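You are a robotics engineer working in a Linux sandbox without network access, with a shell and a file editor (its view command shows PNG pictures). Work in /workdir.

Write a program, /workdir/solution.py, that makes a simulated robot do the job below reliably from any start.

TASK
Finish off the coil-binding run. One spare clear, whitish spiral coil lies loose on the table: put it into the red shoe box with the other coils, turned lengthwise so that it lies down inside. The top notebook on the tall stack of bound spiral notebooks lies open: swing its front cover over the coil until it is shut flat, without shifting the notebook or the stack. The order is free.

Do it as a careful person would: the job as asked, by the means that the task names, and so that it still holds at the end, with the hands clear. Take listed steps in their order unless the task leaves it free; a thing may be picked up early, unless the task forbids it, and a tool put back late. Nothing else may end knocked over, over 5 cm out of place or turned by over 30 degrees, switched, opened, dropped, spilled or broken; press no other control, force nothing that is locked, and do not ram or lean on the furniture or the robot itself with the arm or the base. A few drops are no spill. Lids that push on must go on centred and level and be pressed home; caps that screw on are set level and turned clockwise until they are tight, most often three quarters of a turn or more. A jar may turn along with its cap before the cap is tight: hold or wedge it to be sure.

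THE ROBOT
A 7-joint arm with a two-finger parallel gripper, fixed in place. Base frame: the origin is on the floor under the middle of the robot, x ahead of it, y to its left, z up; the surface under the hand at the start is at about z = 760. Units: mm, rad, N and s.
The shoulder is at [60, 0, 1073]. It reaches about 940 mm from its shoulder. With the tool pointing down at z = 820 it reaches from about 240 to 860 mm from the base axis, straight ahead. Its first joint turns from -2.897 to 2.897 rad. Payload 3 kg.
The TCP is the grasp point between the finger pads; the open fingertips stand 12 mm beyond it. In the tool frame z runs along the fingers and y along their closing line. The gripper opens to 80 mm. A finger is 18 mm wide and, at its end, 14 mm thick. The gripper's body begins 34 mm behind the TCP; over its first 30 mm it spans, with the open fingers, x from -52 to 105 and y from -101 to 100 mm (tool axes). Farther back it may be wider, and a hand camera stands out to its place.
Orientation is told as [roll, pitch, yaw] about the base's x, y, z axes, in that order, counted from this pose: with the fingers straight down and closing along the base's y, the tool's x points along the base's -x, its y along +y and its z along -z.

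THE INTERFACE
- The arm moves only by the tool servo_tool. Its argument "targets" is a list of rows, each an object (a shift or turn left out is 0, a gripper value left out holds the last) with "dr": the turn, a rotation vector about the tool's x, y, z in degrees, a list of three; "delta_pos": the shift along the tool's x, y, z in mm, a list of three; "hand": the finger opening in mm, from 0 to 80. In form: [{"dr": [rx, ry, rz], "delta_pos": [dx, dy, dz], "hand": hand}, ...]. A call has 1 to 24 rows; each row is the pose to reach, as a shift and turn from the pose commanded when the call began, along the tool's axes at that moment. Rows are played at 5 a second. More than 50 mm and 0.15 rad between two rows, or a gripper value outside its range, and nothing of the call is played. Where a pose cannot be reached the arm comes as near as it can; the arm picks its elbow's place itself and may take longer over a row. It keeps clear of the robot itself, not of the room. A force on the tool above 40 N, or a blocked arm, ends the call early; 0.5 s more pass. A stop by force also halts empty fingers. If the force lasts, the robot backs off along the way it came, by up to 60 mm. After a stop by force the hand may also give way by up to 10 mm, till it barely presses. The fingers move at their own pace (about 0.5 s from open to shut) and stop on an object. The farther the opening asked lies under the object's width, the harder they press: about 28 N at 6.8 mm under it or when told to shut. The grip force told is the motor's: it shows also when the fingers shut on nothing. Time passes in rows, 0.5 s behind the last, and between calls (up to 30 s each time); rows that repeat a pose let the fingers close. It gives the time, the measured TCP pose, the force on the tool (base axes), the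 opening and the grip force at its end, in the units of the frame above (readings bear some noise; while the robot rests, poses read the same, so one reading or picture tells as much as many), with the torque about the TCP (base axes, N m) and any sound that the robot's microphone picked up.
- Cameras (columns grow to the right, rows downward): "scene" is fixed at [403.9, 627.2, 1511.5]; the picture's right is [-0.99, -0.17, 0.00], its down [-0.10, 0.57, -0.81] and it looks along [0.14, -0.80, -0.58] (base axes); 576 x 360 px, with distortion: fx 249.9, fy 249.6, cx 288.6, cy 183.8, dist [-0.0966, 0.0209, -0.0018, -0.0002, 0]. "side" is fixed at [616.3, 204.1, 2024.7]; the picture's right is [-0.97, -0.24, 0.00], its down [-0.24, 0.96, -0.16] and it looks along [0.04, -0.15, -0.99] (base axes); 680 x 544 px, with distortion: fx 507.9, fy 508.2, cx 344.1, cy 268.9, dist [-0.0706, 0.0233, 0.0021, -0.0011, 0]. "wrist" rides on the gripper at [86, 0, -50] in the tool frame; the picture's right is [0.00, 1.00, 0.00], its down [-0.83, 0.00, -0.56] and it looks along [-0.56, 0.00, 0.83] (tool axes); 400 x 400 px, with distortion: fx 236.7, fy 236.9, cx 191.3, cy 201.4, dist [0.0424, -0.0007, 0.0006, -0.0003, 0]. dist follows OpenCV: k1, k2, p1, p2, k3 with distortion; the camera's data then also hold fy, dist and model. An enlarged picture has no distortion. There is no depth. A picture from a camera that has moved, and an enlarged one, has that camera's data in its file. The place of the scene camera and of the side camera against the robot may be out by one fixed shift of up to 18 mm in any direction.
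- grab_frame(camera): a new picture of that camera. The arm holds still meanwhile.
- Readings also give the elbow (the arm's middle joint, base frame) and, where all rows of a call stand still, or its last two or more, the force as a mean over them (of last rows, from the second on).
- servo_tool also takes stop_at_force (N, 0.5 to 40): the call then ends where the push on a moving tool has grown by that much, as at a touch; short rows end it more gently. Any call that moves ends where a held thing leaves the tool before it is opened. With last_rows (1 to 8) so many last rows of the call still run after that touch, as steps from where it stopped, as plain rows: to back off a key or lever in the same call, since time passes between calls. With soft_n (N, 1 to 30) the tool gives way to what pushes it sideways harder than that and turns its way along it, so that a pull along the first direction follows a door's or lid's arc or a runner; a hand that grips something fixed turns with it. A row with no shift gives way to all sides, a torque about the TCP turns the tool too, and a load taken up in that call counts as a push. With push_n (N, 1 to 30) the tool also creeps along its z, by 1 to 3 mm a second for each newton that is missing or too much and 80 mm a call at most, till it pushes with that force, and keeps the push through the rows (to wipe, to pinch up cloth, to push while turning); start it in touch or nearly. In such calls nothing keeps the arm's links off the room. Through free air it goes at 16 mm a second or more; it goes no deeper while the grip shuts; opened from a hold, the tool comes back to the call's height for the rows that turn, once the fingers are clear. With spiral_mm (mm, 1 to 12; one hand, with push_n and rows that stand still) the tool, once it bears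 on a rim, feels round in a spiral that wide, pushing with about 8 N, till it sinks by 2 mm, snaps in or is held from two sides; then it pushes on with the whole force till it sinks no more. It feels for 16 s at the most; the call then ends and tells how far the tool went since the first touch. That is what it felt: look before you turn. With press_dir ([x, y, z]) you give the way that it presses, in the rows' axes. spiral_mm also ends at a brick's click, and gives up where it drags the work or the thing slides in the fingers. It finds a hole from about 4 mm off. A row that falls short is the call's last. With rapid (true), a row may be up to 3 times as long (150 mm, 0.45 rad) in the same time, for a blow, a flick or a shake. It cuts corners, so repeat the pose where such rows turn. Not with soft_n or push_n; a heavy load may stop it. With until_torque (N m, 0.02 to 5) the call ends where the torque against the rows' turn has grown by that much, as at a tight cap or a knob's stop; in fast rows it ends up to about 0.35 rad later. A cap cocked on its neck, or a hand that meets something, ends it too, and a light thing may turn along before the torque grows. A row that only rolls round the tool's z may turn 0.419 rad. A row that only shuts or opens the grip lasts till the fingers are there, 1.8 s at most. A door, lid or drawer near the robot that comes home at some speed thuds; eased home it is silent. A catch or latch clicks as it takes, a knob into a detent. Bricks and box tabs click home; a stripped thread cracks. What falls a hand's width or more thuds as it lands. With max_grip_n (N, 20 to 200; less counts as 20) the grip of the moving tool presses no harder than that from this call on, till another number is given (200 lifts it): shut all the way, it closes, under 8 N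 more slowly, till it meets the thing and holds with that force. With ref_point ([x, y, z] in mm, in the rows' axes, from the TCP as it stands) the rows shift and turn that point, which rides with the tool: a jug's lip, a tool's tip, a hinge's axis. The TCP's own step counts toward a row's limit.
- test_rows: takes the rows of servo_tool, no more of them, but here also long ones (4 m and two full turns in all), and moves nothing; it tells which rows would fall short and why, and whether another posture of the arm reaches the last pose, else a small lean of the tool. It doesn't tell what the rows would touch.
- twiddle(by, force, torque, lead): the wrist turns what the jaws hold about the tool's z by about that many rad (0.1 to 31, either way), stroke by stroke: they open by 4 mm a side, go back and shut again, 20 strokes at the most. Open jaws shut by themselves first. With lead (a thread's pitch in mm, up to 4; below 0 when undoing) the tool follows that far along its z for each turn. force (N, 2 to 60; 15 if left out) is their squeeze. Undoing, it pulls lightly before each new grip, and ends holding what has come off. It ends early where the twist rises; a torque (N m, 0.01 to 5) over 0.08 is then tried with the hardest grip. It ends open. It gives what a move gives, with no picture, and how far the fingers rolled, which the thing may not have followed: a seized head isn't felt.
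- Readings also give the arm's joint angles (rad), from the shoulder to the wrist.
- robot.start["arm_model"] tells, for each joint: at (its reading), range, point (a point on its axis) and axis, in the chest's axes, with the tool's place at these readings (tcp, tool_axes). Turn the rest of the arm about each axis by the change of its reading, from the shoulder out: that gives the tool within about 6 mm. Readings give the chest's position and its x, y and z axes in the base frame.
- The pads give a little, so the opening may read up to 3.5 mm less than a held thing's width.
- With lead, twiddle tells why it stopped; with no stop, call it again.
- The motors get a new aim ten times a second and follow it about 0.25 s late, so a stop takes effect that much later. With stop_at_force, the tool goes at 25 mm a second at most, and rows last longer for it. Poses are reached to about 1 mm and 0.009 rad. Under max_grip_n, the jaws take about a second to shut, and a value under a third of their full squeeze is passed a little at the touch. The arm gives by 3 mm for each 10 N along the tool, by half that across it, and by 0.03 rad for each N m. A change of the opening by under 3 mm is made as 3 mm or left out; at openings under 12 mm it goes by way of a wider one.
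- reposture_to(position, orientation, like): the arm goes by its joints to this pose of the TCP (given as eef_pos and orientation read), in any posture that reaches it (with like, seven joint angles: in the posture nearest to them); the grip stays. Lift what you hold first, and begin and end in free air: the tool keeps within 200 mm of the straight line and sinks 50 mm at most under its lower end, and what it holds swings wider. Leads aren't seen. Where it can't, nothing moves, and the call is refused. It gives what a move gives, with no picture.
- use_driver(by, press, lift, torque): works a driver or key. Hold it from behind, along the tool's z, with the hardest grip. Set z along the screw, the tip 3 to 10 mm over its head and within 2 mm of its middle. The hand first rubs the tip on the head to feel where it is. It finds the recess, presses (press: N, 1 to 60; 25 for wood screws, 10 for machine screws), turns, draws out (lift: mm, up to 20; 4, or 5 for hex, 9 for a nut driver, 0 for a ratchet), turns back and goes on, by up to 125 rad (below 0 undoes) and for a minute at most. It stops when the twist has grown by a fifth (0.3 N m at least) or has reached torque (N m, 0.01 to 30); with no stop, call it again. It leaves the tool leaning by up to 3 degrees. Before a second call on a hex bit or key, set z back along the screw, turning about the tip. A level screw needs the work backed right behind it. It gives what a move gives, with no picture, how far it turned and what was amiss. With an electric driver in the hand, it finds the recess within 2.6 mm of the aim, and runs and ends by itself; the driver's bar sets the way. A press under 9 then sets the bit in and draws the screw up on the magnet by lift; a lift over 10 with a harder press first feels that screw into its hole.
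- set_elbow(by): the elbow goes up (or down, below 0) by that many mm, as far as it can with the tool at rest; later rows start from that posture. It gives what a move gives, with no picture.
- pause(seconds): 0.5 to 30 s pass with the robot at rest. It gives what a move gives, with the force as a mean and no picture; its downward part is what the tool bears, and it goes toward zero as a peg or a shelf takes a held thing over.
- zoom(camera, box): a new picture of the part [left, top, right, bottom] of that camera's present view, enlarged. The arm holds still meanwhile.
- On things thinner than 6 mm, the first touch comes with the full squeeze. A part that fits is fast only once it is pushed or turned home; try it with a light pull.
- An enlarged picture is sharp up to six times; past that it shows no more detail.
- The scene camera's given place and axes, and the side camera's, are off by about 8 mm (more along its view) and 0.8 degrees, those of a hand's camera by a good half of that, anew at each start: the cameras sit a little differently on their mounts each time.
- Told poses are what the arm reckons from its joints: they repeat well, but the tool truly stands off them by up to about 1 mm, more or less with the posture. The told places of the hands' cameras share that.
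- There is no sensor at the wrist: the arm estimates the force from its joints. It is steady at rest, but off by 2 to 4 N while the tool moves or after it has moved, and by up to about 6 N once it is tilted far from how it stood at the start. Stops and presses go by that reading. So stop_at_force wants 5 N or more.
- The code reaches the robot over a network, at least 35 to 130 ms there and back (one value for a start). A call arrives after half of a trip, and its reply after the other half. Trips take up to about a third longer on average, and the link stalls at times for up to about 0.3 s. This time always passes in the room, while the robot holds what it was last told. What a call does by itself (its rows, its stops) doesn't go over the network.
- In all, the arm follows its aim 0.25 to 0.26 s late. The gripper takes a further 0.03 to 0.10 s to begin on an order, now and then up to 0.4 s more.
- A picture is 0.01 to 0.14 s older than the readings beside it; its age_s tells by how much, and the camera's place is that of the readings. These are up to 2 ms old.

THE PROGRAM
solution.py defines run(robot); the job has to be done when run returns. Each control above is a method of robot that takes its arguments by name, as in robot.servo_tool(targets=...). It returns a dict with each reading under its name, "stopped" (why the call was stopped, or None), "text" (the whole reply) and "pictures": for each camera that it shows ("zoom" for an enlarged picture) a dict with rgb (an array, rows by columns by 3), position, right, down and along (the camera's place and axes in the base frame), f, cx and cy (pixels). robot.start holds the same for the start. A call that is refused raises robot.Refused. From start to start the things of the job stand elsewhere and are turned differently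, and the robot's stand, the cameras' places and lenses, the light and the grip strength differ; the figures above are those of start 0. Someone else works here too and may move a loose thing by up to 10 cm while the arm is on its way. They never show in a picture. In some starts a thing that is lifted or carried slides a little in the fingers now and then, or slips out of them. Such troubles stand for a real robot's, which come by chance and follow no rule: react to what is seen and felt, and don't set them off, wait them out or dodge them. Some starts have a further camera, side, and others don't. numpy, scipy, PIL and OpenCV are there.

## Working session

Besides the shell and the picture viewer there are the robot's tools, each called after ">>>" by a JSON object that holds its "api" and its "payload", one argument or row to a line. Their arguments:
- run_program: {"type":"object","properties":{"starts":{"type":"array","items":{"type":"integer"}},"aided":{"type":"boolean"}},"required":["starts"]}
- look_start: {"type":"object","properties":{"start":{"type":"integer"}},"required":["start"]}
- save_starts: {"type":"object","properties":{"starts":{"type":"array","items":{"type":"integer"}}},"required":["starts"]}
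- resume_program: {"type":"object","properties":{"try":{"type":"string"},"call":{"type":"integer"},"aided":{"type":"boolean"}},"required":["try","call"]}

Start 0 reads:
time_s: 0.0
eef_pos: [467.8, -15.6, 1406.0]
orientation: [0.0, 0.0, 0.002]
wrist_force: [0.0, 0.0, 0.0]
ft_torque: [0.0, 0.0, 0.0]
finger_gap: 80.1
gripper_force: 0.1
joint angles: [-0.002, -0.283, -0.028, 1.491, -0.009, 1.936, -0.031]
elbow: [51.0, -2.0, 1398.9]
chest position: [-0.1, 0.1, 1073.1]
chest axes: [[1.0, 0.0, 0.0], [0.0, 1.0, 0.0], [0.0, 0.0, 1.0]]
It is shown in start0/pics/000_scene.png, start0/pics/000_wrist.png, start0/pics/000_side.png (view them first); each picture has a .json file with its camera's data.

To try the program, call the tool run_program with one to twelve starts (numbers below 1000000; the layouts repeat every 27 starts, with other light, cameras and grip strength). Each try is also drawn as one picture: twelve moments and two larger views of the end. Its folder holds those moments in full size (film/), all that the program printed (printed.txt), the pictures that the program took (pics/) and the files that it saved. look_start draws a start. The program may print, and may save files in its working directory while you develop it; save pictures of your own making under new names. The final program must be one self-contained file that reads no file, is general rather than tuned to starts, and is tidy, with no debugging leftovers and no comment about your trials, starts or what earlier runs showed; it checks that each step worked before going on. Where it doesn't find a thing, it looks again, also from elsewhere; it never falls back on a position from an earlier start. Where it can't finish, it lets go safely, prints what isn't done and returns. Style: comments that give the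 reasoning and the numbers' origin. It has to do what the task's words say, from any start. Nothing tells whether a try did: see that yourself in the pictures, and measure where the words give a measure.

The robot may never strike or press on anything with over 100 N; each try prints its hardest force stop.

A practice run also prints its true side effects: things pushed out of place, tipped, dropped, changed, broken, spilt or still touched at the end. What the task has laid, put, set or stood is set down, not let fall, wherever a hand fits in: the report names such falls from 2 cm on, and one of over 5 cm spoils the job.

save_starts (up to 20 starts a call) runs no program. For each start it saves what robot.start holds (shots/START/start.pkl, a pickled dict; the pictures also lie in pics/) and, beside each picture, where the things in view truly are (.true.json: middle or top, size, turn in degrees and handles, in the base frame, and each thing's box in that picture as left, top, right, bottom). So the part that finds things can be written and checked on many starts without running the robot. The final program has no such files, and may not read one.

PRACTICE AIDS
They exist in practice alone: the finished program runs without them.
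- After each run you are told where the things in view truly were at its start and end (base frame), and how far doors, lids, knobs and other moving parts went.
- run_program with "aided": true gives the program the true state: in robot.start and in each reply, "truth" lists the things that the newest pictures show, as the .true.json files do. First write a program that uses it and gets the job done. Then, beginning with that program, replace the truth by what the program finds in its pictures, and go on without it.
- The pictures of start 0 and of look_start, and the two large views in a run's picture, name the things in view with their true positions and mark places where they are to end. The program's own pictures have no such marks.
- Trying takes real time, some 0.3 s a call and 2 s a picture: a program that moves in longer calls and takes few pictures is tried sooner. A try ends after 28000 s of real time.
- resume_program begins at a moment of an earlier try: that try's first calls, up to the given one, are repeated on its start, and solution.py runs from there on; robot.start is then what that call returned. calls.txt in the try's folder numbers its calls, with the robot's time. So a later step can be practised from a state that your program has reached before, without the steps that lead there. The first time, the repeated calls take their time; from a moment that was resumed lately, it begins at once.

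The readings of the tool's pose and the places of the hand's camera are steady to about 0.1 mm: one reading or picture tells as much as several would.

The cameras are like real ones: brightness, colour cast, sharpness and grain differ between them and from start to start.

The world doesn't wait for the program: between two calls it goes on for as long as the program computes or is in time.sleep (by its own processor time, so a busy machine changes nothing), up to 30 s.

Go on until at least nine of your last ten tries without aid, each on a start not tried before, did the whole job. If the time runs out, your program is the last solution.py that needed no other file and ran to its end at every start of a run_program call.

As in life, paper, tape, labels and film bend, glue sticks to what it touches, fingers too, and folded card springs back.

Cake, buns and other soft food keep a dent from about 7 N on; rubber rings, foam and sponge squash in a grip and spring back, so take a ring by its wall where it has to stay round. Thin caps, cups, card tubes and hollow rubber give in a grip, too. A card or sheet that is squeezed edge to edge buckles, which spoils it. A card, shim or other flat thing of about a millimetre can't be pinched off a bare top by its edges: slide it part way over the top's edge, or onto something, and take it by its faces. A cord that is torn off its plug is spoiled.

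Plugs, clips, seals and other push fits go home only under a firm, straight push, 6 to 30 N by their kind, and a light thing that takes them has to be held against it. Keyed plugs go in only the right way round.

```bash
cd /workdir; ls -laR . | head -50; cat start0/pics/*.json; nproc; free -g; python3 -V; pip list 2>/dev/null
```

```text
.:
total 16
drwxr-xr-x  4 agent agent 4096 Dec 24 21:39 .
drwxr-xr-x 22 root  root  4096 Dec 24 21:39 ..
drwxr-xr-x  2 agent agent 4096 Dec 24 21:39 pics
drwxr-xr-x  3 agent agent 4096 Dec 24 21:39 start0

./pics:
total 8
drwxr-xr-x 2 agent agent 4096 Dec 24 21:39 .
drwxr-xr-x 4 agent agent 4096 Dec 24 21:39 ..

./start0:
total 12
drwxr-xr-x 3 agent agent 4096 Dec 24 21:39 .
drwxr-xr-x 4 agent agent 4096 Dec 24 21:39 ..
drwxr-xr-x 2 agent agent 4096 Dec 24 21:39 pics

./start0/pics:
total 1068
drwxr-xr-x 2 agent agent   4096 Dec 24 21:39 .
drwxr-xr-x 3 agent agent   4096 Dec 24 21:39 ..
-rw-r--r-- 1 agent agent    271 Jan  1  1970 000_scene.json
-rw-r--r-- 1 agent agent 270582 Jan  1  1970 000_scene.png
-rw-r--r-- 1 agent agent    275 Jan  1  1970 000_side.json
-rw-r--r-- 1 agent agent 585477 Jan  1  1970 000_side.png
-rw-r--r-- 1 agent agent    271 Jan  1  1970 000_wrist.json
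-rw-r--r-- 1 agent agent 212849 Jan  1  1970 000_wrist.png
{"position": [403.9, 627.2, 1511.5], "right": [-0.9858, -0.1682, 0.0], "down": [-0.0976, 0.5718, -0.8146], "along": [0.137, -0.803, -0.58], "f": 249.9, "cx": 288.6, "cy": 183.8, "fy": 249.6, "dist": [-0.0966, 0.0209, -0.0018, -0.0002, 0], "model": "radial", "age_s": 0.1}{"position": [616.3, 204.1, 2024.7], "right": [-0.9711, -0.2385, 0.0], "down": [-0.2356, 0.9591, -0.157], "along": [0.0374, -0.1525, -0.9876], "f": 507.9, "cx": 344.1, "cy": 268.9, "fy": 508.2, "dist": [-0.0706, 0.0233, 0.0021, -0.0011, 0], "model": "radial", "age_s": 0.033}{"position": [381.6, -14.4, 1457.7], "right": [-0.001, 1.0, 0.0004], "down": [0.8269, 0.0005, 0.5624], "along": [0.5624, 0.0009, -0.8269], "f": 236.7, "cx": 191.3, "cy": 201.4, "fy": 236.9, "dist": [0.0424, -0.0007, 0.0006, -0.0003, 0], "model": "radial", "age_s": 0.044}2
               total        used        free      shared  buff/cache   available
Mem:               3           0           3           0           0           3
Swap:              0           0           0
Python 3.13.15
```

View /workdir/start0/pics/000_scene.png

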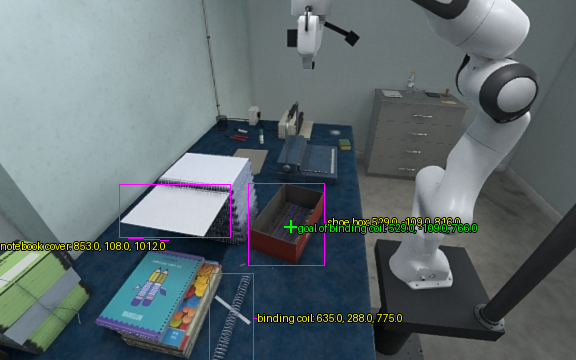

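View /workdir/start0/pics/000_wrist.png

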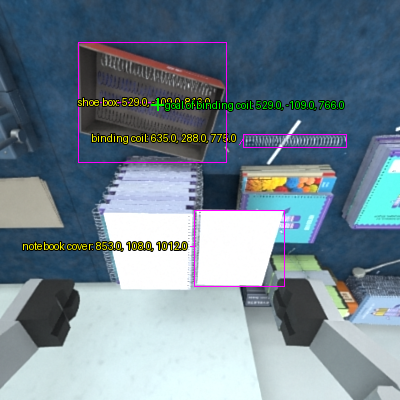

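View /workdir/start0/pics/000_side.png

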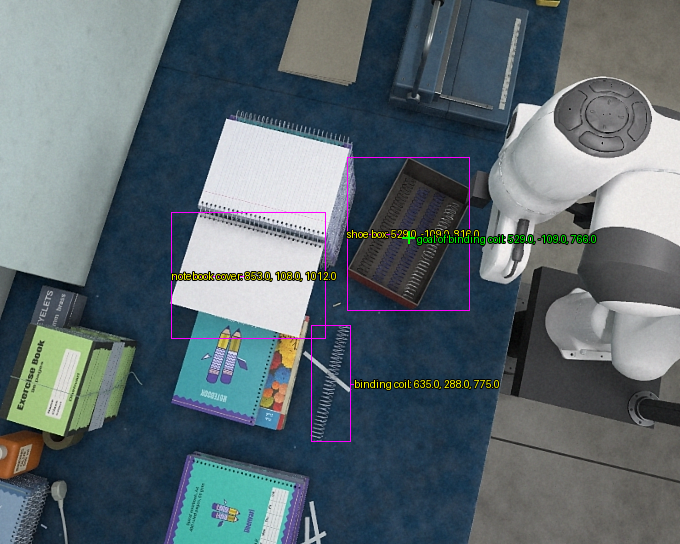

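>>> {"api": "save_starts", "payload": {
  "starts": [0,1,2,3,4,5,6,7,8,9,10,11,12,13]
}}

```text
shots/0: start.pkl, pics/000_scene.true.json, pics/000_wrist.true.json, pics/000_side.true.json
shots/1: start.pkl, pics/000_scene.true.json, pics/000_wrist.true.json, pics/000_side.true.json
shots/2: start.pkl, pics/000_scene.true.json, pics/000_wrist.true.json, pics/000_side.true.json
shots/3: start.pkl, pics/000_scene.true.json, pics/000_wrist.true.json, pics/000_side.true.json
shots/4: start.pkl, pics/000_scene.true.json, pics/000_wrist.true.json, pics/000_side.true.json
shots/5: start.pkl, pics/000_scene.true.json, pics/000_wrist.true.json, pics/000_side.true.json
shots/6: start.pkl, pics/000_scene.true.json, pics/000_wrist.true.json, pics/000_side.true.json
shots/7: start.pkl, pics/000_scene.true.json, pics/000_wrist.true.json, pics/000_side.true.json
shots/8: start.pkl, pics/000_scene.true.json, pics/000_wrist.true.json, pics/000_side.true.json
shots/9: start.pkl, pics/000_scene.true.json, pics/000_wrist.true.json, pics/000_side.true.json
shots/10: start.pkl, pics/000_scene.true.json, pics/000_wrist.true.json, pics/000_side.true.json
shots/11: start.pkl, pics/000_scene.true.json, pics/000_wrist.true.json, pics/000_side.true.json
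shots/12: start.pkl, pics/000_scene.true.json, pics/000_wrist.true.json, pics/000_side.true.json
shots/13: start.pkl, pics/000_scene.true.json, pics/000_wrist.true.json, pics/000_side.true.json
```

```bash
cd /workdir; ls -R shots/0; cat shots/0/pics/*.true.json; python3 -c "
import pickle
s=pickle.load(open('shots/0/start.pkl','rb'))
for k,v in s.items():
    if k=='pictures':
        for c,p in v.items(): print(c,{a:(b.shape if hasattr(b,'shape') and b.ndim>1 else b) for a,b in p.items()})
    else: print(k,v)
import numpy,scipy,cv2,PIL; print(numpy.__version__,scipy.__version__,cv2.__version__,PIL.__version__)
"; python3 -c "import matplotlib"
```

```text
shots/0:
pics
start.pkl

shots/0/pics:
000_scene.json
000_scene.png
000_scene.true.json
000_side.json
000_side.png
000_side.true.json
000_wrist.json
000_wrist.png
000_wrist.true.json
{"time_s": 0.0, "things": [{"name": "binding coil", "centre": [635.0, 288.0, 775.0], "size": [30.0, 287.0, 30.0], "yaw": -1.0, "tilt": 13, "foot_top_z": [756.0, 793.0], "box": [209, 273, 253, 367]}, {"name": "shoe box", "centre": [529.0, -109.0, 816.0], "size": [185.0, 315.0, 112.0], "yaw": -14.0, "tilt": 0, "foot_top_z": [760.0, 872.0], "box": [248, 183, 324, 265]}, {"name": "notebook cover", "centre": [853.0, 108.0, 1012.0], "handles": [[854.0, 199.0, 1011.0]], "moves": "turns", "axis": [-1.0, 0.02, 0.0], "pivot": [851.0, -5.0, 1020.0], "now": 180.0, "shut_open": [0.0, 180.0], "box": [119, 184, 230, 237]}]}{"time_s": 0.0, "things": [{"name": "binding coil", "centre": [635.0, 288.0, 775.0], "size": [30.0, 287.0, 30.0], "yaw": -1.0, "tilt": 13, "foot_top_z": [756.0, 793.0], "box": [311, 325, 350, 441]}, {"name": "shoe box", "centre": [529.0, -109.0, 816.0], "size": [185.0, 315.0, 112.0], "yaw": -14.0, "tilt": 0, "foot_top_z": [760.0, 872.0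], "box": [347, 157, 469, 310]}, {"name": "notebook cover", "centre": [853.0, 108.0, 1012.0], "handles": [[854.0, 199.0, 1011.0]], "moves": "turns", "axis": [-1.0, 0.02, 0.0], "pivot": [851.0, -5.0, 1020.0], "now": 180.0, "shut_open": [0.0, 180.0], "box": [171, 212, 325, 338]}]}{"time_s": 0.0, "things": [{"name": "binding coil", "centre": [635.0, 288.0, 775.0], "size": [30.0, 287.0, 30.0], "yaw": -1.0, "tilt": 13, "foot_top_z": [756.0, 793.0], "box": [243, 134, 346, 147]}, {"name": "shoe box", "centre": [529.0, -109.0, 816.0], "size": [185.0, 315.0, 112.0], "yaw": -14.0, "tilt": 0, "foot_top_z": [760.0, 872.0], "box": [78, 42, 226, 162]}, {"name": "notebook cover", "centre": [853.0, 108.0, 1012.0], "handles": [[854.0, 199.0, 1011.0]], "moves": "turns", "axis": [-1.0, 0.02, 0.0], "pivot": [851.0, -5.0, 1020.0], "now": 180.0, "shut_open": [0.0, 180.0], "box": [194, 210, 284, 286]}]}stopped None
text time_s: 0.0
eef_pos: [467.8, -15.6, 1406.0]
orientation: [0.0, 0.0, 0.002]
wrist_force: [0.0, 0.0, 0.0]
ft_torque: [0.0, 0.0, 0.0]
finger_gap: 80.1
gripper_force: 0.1
joint angles: [-0.002, -0.283, -0.028, 1.491, -0.009, 1.936, -0.031]
elbow: [51.0, -2.0, 1398.9]
chest position: [-0.1, 0.1, 1073.1]
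chest axes: [[1.0, 0.0, 0.0], [0.0, 1.0, 0.0], [0.0, 0.0, 1.0]]
time_s 0.0
eef_pos [467.8, -15.6, 1406.0]
orientation [0.0, 0.0, 0.002]
wrist_force [0.0, 0.0, 0.0]
ft_torque [0.0, 0.0, 0.0]
finger_gap 80.1
gripper_force 0.1
joint angles [-0.002, -0.283, -0.028, 1.491, -0.009, 1.936, -0.031]
elbow [51.0, -2.0, 1398.9]
chest position [-0.1, 0.1, 1073.1]
chest axes [[1.0, 0.0, 0.0], [0.0, 1.0, 0.0], [0.0, 0.0, 1.0]]
scene {'position': array([ 403.9,  627.2, 1511.5]), 'right': array([-0.9858, -0.1682,  0.    ]), 'down': array([-0.0976,  0.5718, -0.8146]), 'along': array([ 0.137, -0.803, -0.58 ]), 'f': 249.9, 'cx': 288.6, 'cy': 183.8, 'fy': 249.6, 'dist': array([-0.0966,  0.0209, -0.0018, -0.0002,  0.    ]), 'model': 'radial', 'age_s': 0.1, 'rgb': (360, 576, 3)}
wrist {'position': array([ 381.6,  -14.4, 1457.7]), 'right': array([-1.e-03,  1.e+00,  4.e-04]), 'down': array([8.269e-01, 5.000e-04, 5.624e-01]), 'along': array([ 0.5624,  0.0009, -0.8269]), 'f': 236.7, 'cx': 191.3, 'cy': 201.4, 'fy': 236.9, 'dist': array([ 0.0424, -0.0007,  0.0006, -0.0003,  0.    ]), 'model': 'radial', 'age_s': 0.044, 'rgb': (400, 400, 3)}
side {'position': array([ 616.3,  204.1, 2024.7]), 'right': array([-0.9711, -0.2385,  0.    ]), 'down': array([-0.2356,  0.9591, -0.157 ]), 'along': array([ 0.0374, -0.1525, -0.9876]), 'f': 507.9, 'cx': 344.1, 'cy': 268.9, 'fy': 508.2, 'dist': array([-0.0706,  0.0233,  0.0021, -0.0011,  0.    ]), 'model': 'radial', 'age_s': 0.033, 'rgb': (544, 680, 3)}
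arm_model {'at': [-0.00087, -0.28362, -0.02758, 1.49016, -0.00838, 1.9354, -0.03142], 'range': [[-2.86234, 2.86234], [-1.72788, 1.72788], [-2.86234, 2.86234], [0.10472, 3.03687], [-2.86234, 2.86234], [-0.57596, 3.12414], [-3.64774, 2.07694]], 'point': [[60.0, 0.0, 0.0], [60.0, 0.0, 0.0], [-28.4, 0.1, 303.4], [50.8, -2.3, 326.5], [380.0, -12.9, 540.3], [380.0, -12.9, 540.3], [467.9, -15.6, 433.2]], 'axis': [[0.0, 0.0, 1.0], [0.0009, 1.0, 0.0], [-0.2798, 0.0003, 0.9601], [0.0274, 0.9996, 0.0077], [0.934, -0.0283, 0.3561], [0.0304, 0.9995, -0.0001], [-0.0005, -0.0001, -1.0]], 'slides': [False, False, False, False, False, False, False], 'tcp': [467.9, -15.6, 333.2], 'tool_axes': [[-1.0, -0.0011, 0.0005], [-0.0011, 1.0, -0.0001], [-0.0005, -0.0001, -1.0]]}
2.3.5 1.16.1 4.12.0 12.3.0Traceback (most recent call last):
  File "<string>", line 1, in <module>
    import matplotlib
ModuleNotFoundError: No module named 'matplotlib'
```

>>> {"api": "save_starts", "payload": {
  "starts": [14,15,16,17,18,19,20,21,22,23,24,25,26]
}}

```text
shots/14: start.pkl, pics/000_scene.true.json, pics/000_wrist.true.json, pics/000_side.true.json
shots/15: start.pkl, pics/000_scene.true.json, pics/000_wrist.true.json, pics/000_side.true.json
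shots/16: start.pkl, pics/000_scene.true.json, pics/000_wrist.true.json, pics/000_side.true.json
shots/17: start.pkl, pics/000_scene.true.json, pics/000_wrist.true.json, pics/000_side.true.json
shots/18: start.pkl, pics/000_scene.true.json, pics/000_wrist.true.json, pics/000_side.true.json
shots/19: start.pkl, pics/000_scene.true.json, pics/000_wrist.true.json, pics/000_side.true.json
shots/20: start.pkl, pics/000_scene.true.json, pics/000_wrist.true.json, pics/000_side.true.json
shots/21: start.pkl, pics/000_scene.true.json, pics/000_wrist.true.json, pics/000_side.true.json
shots/22: start.pkl, pics/000_scene.true.json, pics/000_wrist.true.json, pics/000_side.true.json
shots/23: start.pkl, pics/000_scene.true.json, pics/000_wrist.true.json, pics/000_side.true.json
shots/24: start.pkl, pics/000_scene.true.json, pics/000_wrist.true.json, pics/000_side.true.json
shots/25: start.pkl, pics/000_scene.true.json, pics/000_wrist.true.json, pics/000_side.true.json
shots/26: start.pkl, pics/000_scene.true.json, pics/000_wrist.true.json, pics/000_side.true.json
```

```bash
cd /workdir; cat > tab.py <<'E'
import pickle,json,glob,os,sys
import numpy as np
for i in sorted(int(os.path.basename(d)) for d in glob.glob('shots/*')):
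    s=pickle.load(open(f'shots/{i}/start.pkl','rb'))
    th={}
    for f in glob.glob(f'shots/{i}/pics/*.true.json'):
        for t in json.load(open(f))['things']: th[t['name']]=t
    c=th.get('binding coil',{});b=th.get('shoe box',{});n=th.get('notebook cover',{})
    print(i,list(s['pictures']),s['eef_pos'],s['orientation'],s['chest position'], 'scene',s['pictures']['scene']['position'])
    print('    coil',c.get('centre'),c.get('size'),c.get('yaw'),c.get('tilt'),c.get('foot_top_z'),'| box',b.get('centre'),b.get('size'),b.get('yaw'))
    print('    cover',n.get('centre'),n.get('handles'),n.get('axis'),n.get('pivot'),n.get('now'), [k for k in th if k not in('binding coil','shoe box','notebook cover')])
E
python3 tab.py
```

```text
0 ['scene', 'wrist', 'side'] [467.8, -15.6, 1406.0] [0.0, 0.0, 0.002] [-0.1, 0.1, 1073.1] scene [ 403.9  627.2 1511.5]
    coil [635.0, 288.0, 775.0] [30.0, 287.0, 30.0] -1.0 13 [756.0, 793.0] | box [529.0, -109.0, 816.0] [185.0, 315.0, 112.0] -14.0
    cover [853.0, 108.0, 1012.0] [[854.0, 199.0, 1011.0]] [-1.0, 0.02, 0.0] [851.0, -5.0, 1020.0] 180.0 []
1 ['scene', 'wrist', 'side'] [331.2, -226.1, 1401.8] [0.0, 0.002, 0.0] [0.2, 0.0, 1072.9] scene [ 402.6 -480.2 1667.7]
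    coil [635.0, 238.0, 775.0] [30.0, 287.0, 30.0] -1.0 13 [756.0, 793.0] | box [413.0, -150.0, 816.0] [185.0, 315.0, 112.0] -76.0
    cover [853.0, 58.0, 1012.0] [[854.0, 149.0, 1011.0]] [-1.0, 0.02, 0.0] [851.0, -55.0, 1020.0] 180.0 []
2 ['scene', 'wrist', 'side'] [457.1, 23.9, 1412.6] [0.002, -0.002, 0.0] [-0.0, -0.1, 1073.1] scene [ 233.5 -487.9 1666. ]
    coil [635.0, 388.0, 775.0] [30.0, 287.0, 30.0] -1.0 13 [756.0, 793.0] | box [383.0, -157.0, 816.0] [185.0, 315.0, 112.0] -135.0
    cover [853.0, 208.0, 1012.0] [[854.0, 299.0, 1011.0]] [-1.0, 0.02, 0.0] [851.0, 95.0, 1020.0] 180.0 []
3 ['scene', 'wrist', 'side'] [387.2, -9.4, 1461.2] [0.0, 0.0, 0.0] [-0.2, 0.1, 1073.0] scene [  71.9  496.5 1670.1]
    coil [635.0, 338.0, 775.0] [30.0, 287.0, 30.0] -1.0 13 [756.0, 793.0] | box [372.0, -24.0, 816.0] [185.0, 315.0, 112.0] -71.0
    cover [853.0, 158.0, 1012.0] [[854.0, 248.0, 1011.0]] [-1.0, 0.02, 0.0] [851.0, 45.0, 1020.0] 180.0 []
4 ['scene', 'wrist', 'side'] [337.2, -233.9, 1431.8] [0.0, 0.0, 0.0] [-0.0, -0.3, 1073.0] scene [  66.5  482.2 1513.2]
    coil [635.0, 338.0, 775.0] [30.0, 287.0, 30.0] -1.0 13 [756.0, 793.0] | box [398.0, -207.0, 816.0] [185.0, 315.0, 112.0] -34.0
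    cover [853.0, 158.0, 1012.0] [[854.0, 248.0, 1011.0]] [-1.0, 0.02, 0.0] [851.0, 45.0, 1020.0] 180.0 []
5 ['scene', 'wrist', 'side'] [381.2, -152.7, 1433.3] [0.0, -0.002, 0.0] [0.2, -0.1, 1072.9] scene [  65.1 -492.3 1665.1]
    coil [688.0, -210.0, 775.0] [30.0, 287.0, 30.0] -46.0 13 [756.0, 793.0] | box [265.0, -394.0, 816.0] [185.0, 315.0, 112.0] -76.0
    cover [715.0, -491.0, 1012.0] [[780.0, -428.0, 1011.0]] [-0.69, 0.72, 0.0] [633.0, -569.0, 1020.0] 180.0 []
6 ['scene', 'wrist', 'side'] [410.5, 5.4, 1417.8] [0.002, -0.002, -0.002] [0.0, -0.1, 1073.0] scene [ 227.1 -481.5 1667.6]
    coil [635.0, 338.0, 775.0] [30.0, 287.0, 30.0] -1.0 13 [756.0, 793.0] | box [439.0, -80.0, 816.0] [185.0, 315.0, 112.0] -138.0
    cover [853.0, 158.0, 1012.0] [[854.0, 248.0, 1011.0]] [-1.0, 0.02, 0.0] [851.0, 45.0, 1020.0] 180.0 []
7 ['scene', 'wrist', 'side'] [408.6, -40.4, 1423.9] [0.0, 0.0, 0.0] [0.0, -0.1, 1072.9] scene [  71.3  640.6 1671.6]
    coil [635.0, 338.0, 775.0] [30.0, 287.0, 30.0] -1.0 13 [756.0, 793.0] | box [368.0, -190.0, 816.0] [185.0, 315.0, 112.0] -40.0
    cover [853.0, 158.0, 1012.0] [[854.0, 249.0, 1011.0]] [-1.0, 0.02, 0.0] [851.0, 45.0, 1020.0] 180.0 []
8 ['scene', 'wrist', 'side'] [396.3, -11.6, 1447.6] [0.0, 0.0, 0.0] [0.2, -0.1, 1073.1] scene [ 242.4  636.9 1516.4]
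    coil [635.0, 238.0, 775.0] [30.0, 287.0, 30.0] -1.0 13 [756.0, 793.0] | box [418.0, -168.0, 816.0] [185.0, 315.0, 112.0] -19.0
    cover [853.0, 58.0, 1012.0] [[854.0, 149.0, 1011.0]] [-1.0, 0.02, 0.0] [851.0, -55.0, 1020.0] 180.0 []
9 ['scene', 'wrist', 'side'] [437.7, 45.3, 1402.9] [0.0, 0.002, 0.0] [-0.0, 0.0, 1072.9] scene [ 222.3  626.  1512.8]
    coil [635.0, 338.0, 775.0] [30.0, 287.0, 30.0] -1.0 13 [756.0, 793.0] | box [410.0, -34.0, 816.0] [185.0, 315.0, 112.0] -96.0
    cover [853.0, 158.0, 1012.0] [[854.0, 248.0, 1011.0]] [-1.0, 0.02, 0.0] [851.0, 45.0, 1020.0] 180.0 []
10 ['scene', 'wrist', 'side'] [342.2, -228.7, 1372.7] [-0.002, 0.0, 0.0] [0.0, -0.1, 1073.0] scene [ 235.8  631.8 1512.7]
    coil [635.0, 238.0, 775.0] [30.0, 287.0, 30.0] -1.0 13 [756.0, 793.0] | box [496.0, -97.0, 816.0] [185.0, 315.0, 112.0] -83.0
    cover [853.0, 58.0, 1012.0] [[854.0, 148.0, 1011.0]] [-1.0, 0.02, 0.0] [851.0, -55.0, 1020.0] 180.0 []
11 ['scene', 'wrist', 'side'] [401.1, -86.7, 1459.5] [0.0, 0.0, 0.002] [0.1, -0.0, 1073.0] scene [  58.4  480.7 1668.8]
    coil [635.0, 338.0, 775.0] [30.0, 287.0, 30.0] -1.0 13 [756.0, 793.0] | box [444.0, -187.0, 816.0] [185.0, 315.0, 112.0] -98.0
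    cover [853.0, 158.0, 1012.0] [[854.0, 248.0, 1011.0]] [-1.0, 0.02, 0.0] [851.0, 45.0, 1020.0] 180.0 []
12 ['scene', 'wrist', 'side'] [188.3, -447.4, 1366.7] [0.002, 0.0, -0.002] [-0.1, -0.1, 1073.1] scene [ 395.1 -640.7 1661.5]
    coil [688.0, -281.0, 775.0] [30.0, 287.0, 30.0] -46.0 13 [756.0, 793.0] | box [326.0, -431.0, 816.0] [185.0, 315.0, 112.0] -77.0
    cover [715.0, -562.0, 1012.0] [[780.0, -499.0, 1011.0]] [-0.69, 0.72, 0.0] [634.0, -640.0, 1020.0] 180.0 []
13 ['scene', 'wrist', 'side'] [466.1, -135.2, 1398.4] [0.0, 0.0, 0.0] [-0.0, -0.1, 1073.0] scene [ 230.7  480.2 1510.5]
    coil [635.0, 338.0, 775.0] [30.0, 287.0, 30.0] -1.0 13 [756.0, 793.0] | box [472.0, -225.0, 816.0] [185.0, 315.0, 112.0] -60.0
    cover [853.0, 158.0, 1012.0] [[854.0, 248.0, 1011.0]] [-1.0, 0.02, 0.0] [851.0, 45.0, 1020.0] 180.0 []
14 ['scene', 'wrist', 'side'] [387.9, 190.8, 1418.9] [0.0, 0.0, -0.002] [0.0, -0.1, 1073.0] scene [  68.8  643.5 1667.6]
    coil [635.0, 288.0, 775.0] [30.0, 287.0, 30.0] -1.0 13 [756.0, 793.0] | box [454.0, -48.0, 816.0] [185.0, 315.0, 112.0] -63.0
    cover [853.0, 108.0, 1012.0] [[854.0, 199.0, 1011.0]] [-1.0, 0.02, 0.0] [851.0, -5.0, 1020.0] 180.0 []
15 ['scene', 'wrist', 'side'] [299.1, 281.3, 1443.2] [0.004, 0.0, 0.004] [-0.1, -0.1, 1073.1] scene [  64.1 -632.1 1671. ]
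    coil [635.0, 338.0, 775.0] [30.0, 287.0, 30.0] -1.0 13 [756.0, 793.0] | box [467.0, -164.0, 816.0] [185.0, 315.0, 112.0] -146.0
    cover [853.0, 158.0, 1012.0] [[854.0, 249.0, 1011.0]] [-1.0, 0.02, 0.0] [851.0, 45.0, 1020.0] 180.0 []
16 ['scene', 'wrist', 'side'] [427.6, 3.5, 1413.0] [0.0, 0.0, 0.0] [0.3, 0.1, 1073.0] scene [ 231.3  484.  1667.2]
    coil [635.0, 388.0, 775.0] [30.0, 287.0, 30.0] -1.0 13 [756.0, 793.0] | box [473.0, -140.0, 816.0] [185.0, 315.0, 112.0] -48.0
    cover [853.0, 208.0, 1012.0] [[854.0, 299.0, 1011.0]] [-1.0, 0.02, 0.0] [851.0, 95.0, 1020.0] 180.0 []
17 ['scene', 'wrist', 'side'] [424.0, -155.3, 1387.5] [0.002, 0.0, -0.002] [-0.1, -0.1, 1073.1] scene [ 241.1  637.5 1513.6]
    coil [635.0, 288.0, 775.0] [30.0, 287.0, 30.0] -1.0 13 [756.0, 793.0] | box [450.0, -190.0, 816.0] [185.0, 315.0, 112.0] -36.0
    cover [853.0, 108.0, 1012.0] [[854.0, 199.0, 1011.0]] [-1.0, 0.02, 0.0] [851.0, -5.0, 1020.0] 180.0 []
18 ['scene', 'wrist', 'side'] [327.1, -247.8, 1447.8] [-0.002, 0.002, 0.0] [-0.0, -0.0, 1073.0] scene [  69.7  483.9 1515.1]
    coil [635.0, 288.0, 775.0] [30.0, 287.0, 30.0] -1.0 13 [756.0, 793.0] | box [457.0, -200.0, 816.0] [185.0, 315.0, 112.0] -36.0
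    cover [853.0, 108.0, 1012.0] [[854.0, 198.0, 1011.0]] [-1.0, 0.02, 0.0] [851.0, -5.0, 1020.0] 180.0 []
19 ['scene', 'wrist', 'side'] [332.7, 228.6, 1412.8] [0.0, 0.0, 0.0] [0.1, -0.0, 1073.0] scene [ 231.1  628.7 1512.7]
    coil [635.0, 388.0, 775.0] [30.0, 287.0, 30.0] -1.0 13 [756.0, 793.0] | box [389.0, 23.0, 816.0] [185.0, 315.0, 112.0] -76.0
    cover [853.0, 208.0, 1012.0] [[854.0, 299.0, 1011.0]] [-1.0, 0.02, 0.0] [851.0, 95.0, 1020.0] 180.0 []
20 ['scene', 'wrist', 'side'] [358.9, -272.5, 1432.9] [-0.002, -0.002, 0.002] [-0.1, -0.0, 1073.0] scene [  56.9  476.7 1513.2]
    coil [635.0, 288.0, 775.0] [30.0, 287.0, 30.0] -1.0 13 [756.0, 793.0] | box [499.0, -192.0, 816.0] [185.0, 315.0, 112.0] -146.0
    cover [853.0, 108.0, 1012.0] [[854.0, 199.0, 1011.0]] [-1.0, 0.02, 0.0] [851.0, -5.0, 1020.0] 180.0 []
21 ['scene', 'wrist', 'side'] [477.5, 30.7, 1384.9] [0.0, 0.0, -0.002] [0.2, 0.1, 1073.0] scene [  68.6 -494.  1667.3]
    coil [635.0, 338.0, 775.0] [30.0, 287.0, 30.0] -1.0 13 [756.0, 793.0] | box [373.0, -145.0, 816.0] [185.0, 315.0, 112.0] -114.0
    cover [853.0, 158.0, 1012.0] [[854.0, 248.0, 1011.0]] [-1.0, 0.02, 0.0] [851.0, 45.0, 1020.0] 180.0 []
22 ['scene', 'wrist', 'side'] [459.5, 151.8, 1368.0] [0.0, 0.0, -0.002] [-0.0, 0.1, 1072.9] scene [ 229.9 -632.4 1667.9]
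    coil [635.0, 288.0, 775.0] [30.0, 287.0, 30.0] -1.0 13 [756.0, 793.0] | box [363.0, -174.0, 816.0] [185.0, 315.0, 112.0] -142.0
    cover [853.0, 108.0, 1012.0] [[854.0, 198.0, 1011.0]] [-1.0, 0.02, 0.0] [851.0, -5.0, 1020.0] 180.0 []
23 ['scene', 'wrist', 'side'] [282.2, 348.4, 1388.9] [0.0, 0.0, 0.0] [0.2, 0.1, 1072.9] scene [  63.  -485.1 1667.4]
    coil [635.0, 388.0, 775.0] [30.0, 287.0, 30.0] -1.0 13 [756.0, 793.0] | box [473.0, -156.0, 816.0] [185.0, 315.0, 112.0] -114.0
    cover [853.0, 208.0, 1012.0] [[854.0, 298.0, 1011.0]] [-1.0, 0.02, 0.0] [851.0, 95.0, 1020.0] 180.0 []
24 ['scene', 'wrist', 'side'] [353.1, 137.0, 1457.6] [-0.004, -0.002, -0.002] [0.1, -0.1, 1073.0] scene [  68.   485.  1671.8]
    coil [635.0, 338.0, 775.0] [30.0, 287.0, 30.0] -1.0 13 [756.0, 793.0] | box [437.0, -22.0, 816.0] [185.0, 315.0, 112.0] -94.0
    cover [853.0, 158.0, 1012.0] [[854.0, 248.0, 1011.0]] [-1.0, 0.02, 0.0] [851.0, 45.0, 1020.0] 180.0 []
25 ['scene', 'wrist', 'side'] [393.7, -117.3, 1451.8] [0.0, 0.002, 0.0] [-0.2, 0.0, 1072.9] scene [ 239.5  638.3 1670.7]
    coil [635.0, 388.0, 775.0] [30.0, 287.0, 30.0] -1.0 13 [756.0, 793.0] | box [442.0, -143.0, 816.0] [185.0, 315.0, 112.0] -63.0
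    cover [853.0, 208.0, 1012.0] [[854.0, 298.0, 1011.0]] [-1.0, 0.02, 0.0] [851.0, 95.0, 1020.0] 180.0 []
26 ['scene', 'wrist', 'side'] [318.6, 259.7, 1422.3] [0.002, -0.002, 0.0] [-0.0, -0.2, 1073.0] scene [  60.9  627.6 1514.2]
    coil [635.0, 288.0, 775.0] [30.0, 287.0, 30.0] -1.0 13 [756.0, 793.0] | box [451.0, -248.0, 816.0] [185.0, 315.0, 112.0] -99.0
    cover [853.0, 108.0, 1012.0] [[854.0, 199.0, 1011.0]] [-1.0, 0.02, 0.0] [851.0, -5.0, 1020.0] 180.0 []
```

```bash
cd /workdir; cat > mont.py <<'E'
import sys,cv2,numpy as np
def mont(files,out,cols,scale=1.0,labels=None):
    ims=[cv2.imread(f) if isinstance(f,str) else f for f in files]
    ims=[cv2.resize(i,None,fx=scale,fy=scale,interpolation=cv2.INTER_AREA if scale<1 else cv2.INTER_CUBIC) for i in ims]
    h=max(i.shape[0] for i in ims);w=max(i.shape[1] for i in ims)
    rows=(len(ims)+cols-1)//cols
    M=np.zeros((rows*h,cols*w,3),np.uint8)
    for k,i in enumerate(ims):
        i=i.copy()
        if labels: cv2.putText(i,str(labels[k]),(4,18),0,0.6,(0,255,255),2)
        M[k//cols*h:k//cols*h+i.shape[0],k%cols*w:k%cols*w+i.shape[1]]=i
    cv2.imwrite(out,M)
if __name__=='__main__':
    out=sys.argv[1];cols=int(sys.argv[2]);sc=float(sys.argv[3]);fs=sys.argv[4:]
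    mont(fs,out,cols,sc,[f.split('/')[-1][:-4] for f in fs])
E
mkdir -p v; python3 -c "
from mont import mont
ids=list(range(12))
mont([f'shots/{i}/pics/000_wrist.png' for i in ids],'v/w.png',4,1.0,ids)
mont([f'shots/{i}/pics/000_scene.png' for i in ids],'v/s.png',3,1.0,ids)
mont([f'shots/{i}/pics/000_side.png' for i in ids],'v/d.png',4,0.65,ids)
"
```

```text
(no output)
```

View /workdir/v/w.png

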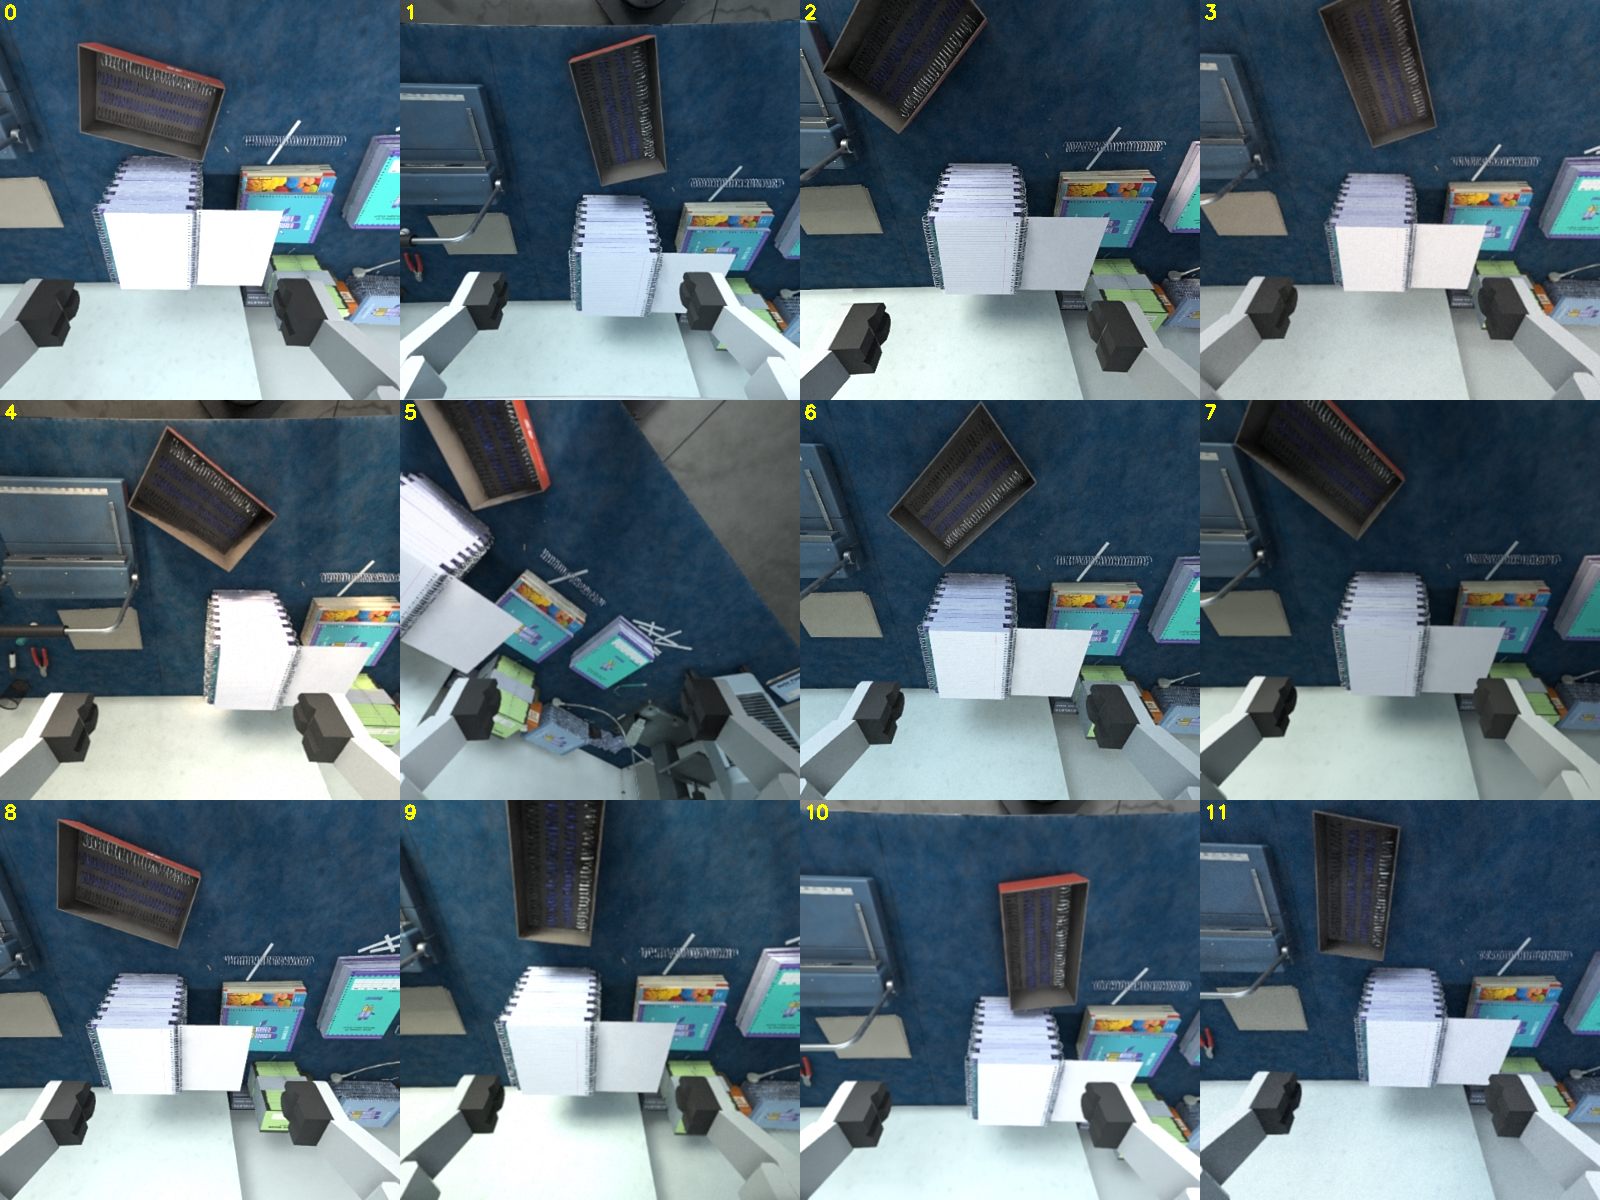

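View /workdir/v/s.png

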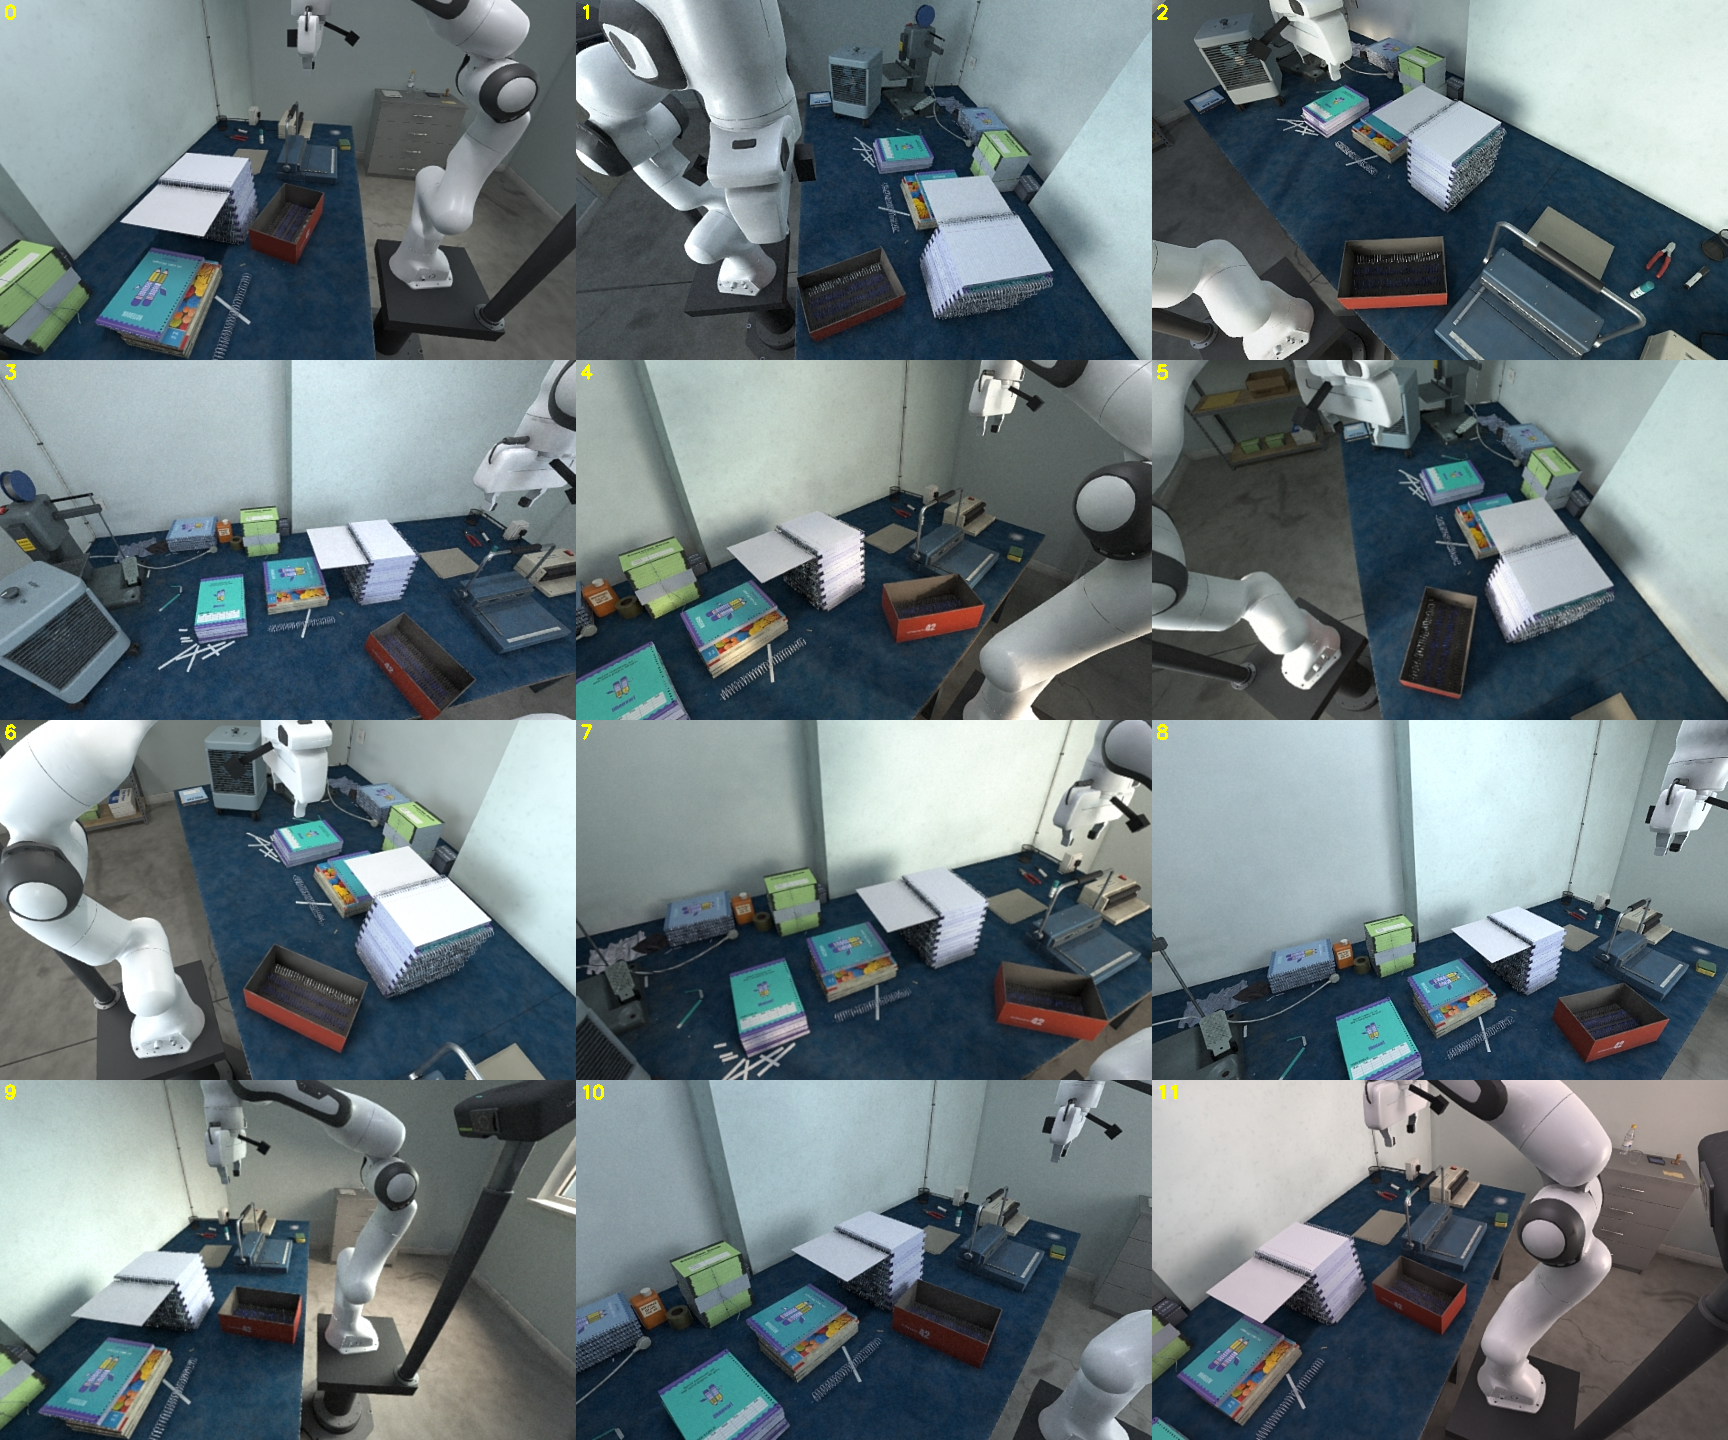

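```bash
cd /workdir; cat > devlib.py <<'E'
import numpy as np, cv2, pickle
from scipy.spatial.transform import Rotation as Rot
R0=np.diag([-1.,1.,-1.])
def unit(v): v=np.asarray(v,float); return v/np.linalg.norm(v)
def rot(axis,ang): return Rot.from_rotvec(unit(axis)*ang).as_matrix()
def frame(z,y):
    z=unit(z); y=np.asarray(y,float); y=unit(y-z*(y@z)); return np.column_stack([np.cross(y,z),y,z])
class Arm:
    def __init__(s,robot):
        s.r=robot; s.last=robot.start
    @property
    def p(s): return np.array(s.last['eef_pos'],float)
    @property
    def R(s): return Rot.from_euler('xyz',s.last['orientation']).as_matrix()@R0
    def call(s,name,**k):
        out=getattr(s.r,name)(**k)
        if 'eef_pos' in out: s.last=out
        return out
    def path(s,poses,hand=None,step=40,turn=0.12,**k):
        pts=[];p,R=s.p,s.R
        for q,Q in poses:
            q=np.asarray(q,float)
            rv=Rot.from_matrix(R.T@Q).as_rotvec()
            n=max(1,int(np.ceil(max(np.linalg.norm(q-p)/step,np.linalg.norm(rv)/turn))))
            for i in range(1,n+1): pts.append((p+(q-p)*i/n,R@Rot.from_rotvec(rv*i/n).as_matrix()))
            p,R=q,Q
        out=None
        for i in range(0,len(pts),24):
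            p,R=s.p,s.R
            rows=[]
            for q,Q in pts[i:i+24]:
                row={'delta_pos':(R.T@(q-p)).tolist(),'dr':np.degrees(Rot.from_matrix(R.T@Q).as_rotvec()).tolist()}
                if hand is not None: row['hand']=hand
                rows.append(row)
            out=s.call('servo_tool',targets=rows,**k)
            if out['stopped']: print('STOP',out['stopped']); break
        q,Q=pts[-1]
        print('at',s.p,'err',np.round(s.p-q,1),round(np.linalg.norm(Rot.from_matrix(s.R.T@Q).as_rotvec()),3),'q',s.last['joint angles'],'F',s.last['wrist_force'],'t',s.last['time_s'])
        return out
    def go(s,p,R=None,**k): return s.path([(p,s.R if R is None else R)],**k)
    def grip(s,w,n=3,**k):
        out=s.call('servo_tool',targets=[{'hand':w}]*n,**k); print('gap',out['finger_gap'],out['gripper_force']); return out
E
cat > e1.py <<'E'
def run(robot):
    a=Arm(robot)
    print(robot.start.get('truth'))
    o=a.go([520,250,1100],frame([0,0,-1],[0,1,0])); print(o.keys()); print(o['text'])
    o=robot.grab_frame(camera='wrist'); print(o.keys()); print(o['text'])
    o=robot.zoom(camera='wrist',box=[0,0,400,400]); print(o['text']); print({k:(v.shape if k=='rgb' else v) for k,v in o['pictures']['zoom'].items()})
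    o=robot.zoom(camera='wrist',box=[100,50,300,250]); print({k:(v.shape if k=='rgb' else v) for k,v in o['pictures']['zoom'].items()})
    Rd=frame([-0.56,0,-0.83],[0,1,0])
    a.go([560,290,1100],Rd)
    robot.grab_frame(camera='wrist')
    a.go([480,-109,1100],Rd)
    robot.grab_frame(camera='wrist')
    robot.zoom(camera='wrist',box=[50,50,350,350])
    a.go([560,0,1200],frame([0,0,-1],[0,1,0]))
    robot.grab_frame(camera='wrist')
    robot.zoom(camera='wrist',box=[100,100,300,300])
    robot.zoom(camera='scene',box=[90,140,330,360])
    robot.zoom(camera='scene',box=[160,160,260,260])
E
cat devlib.py e1.py > solution.py
```

```text
(no output)
```

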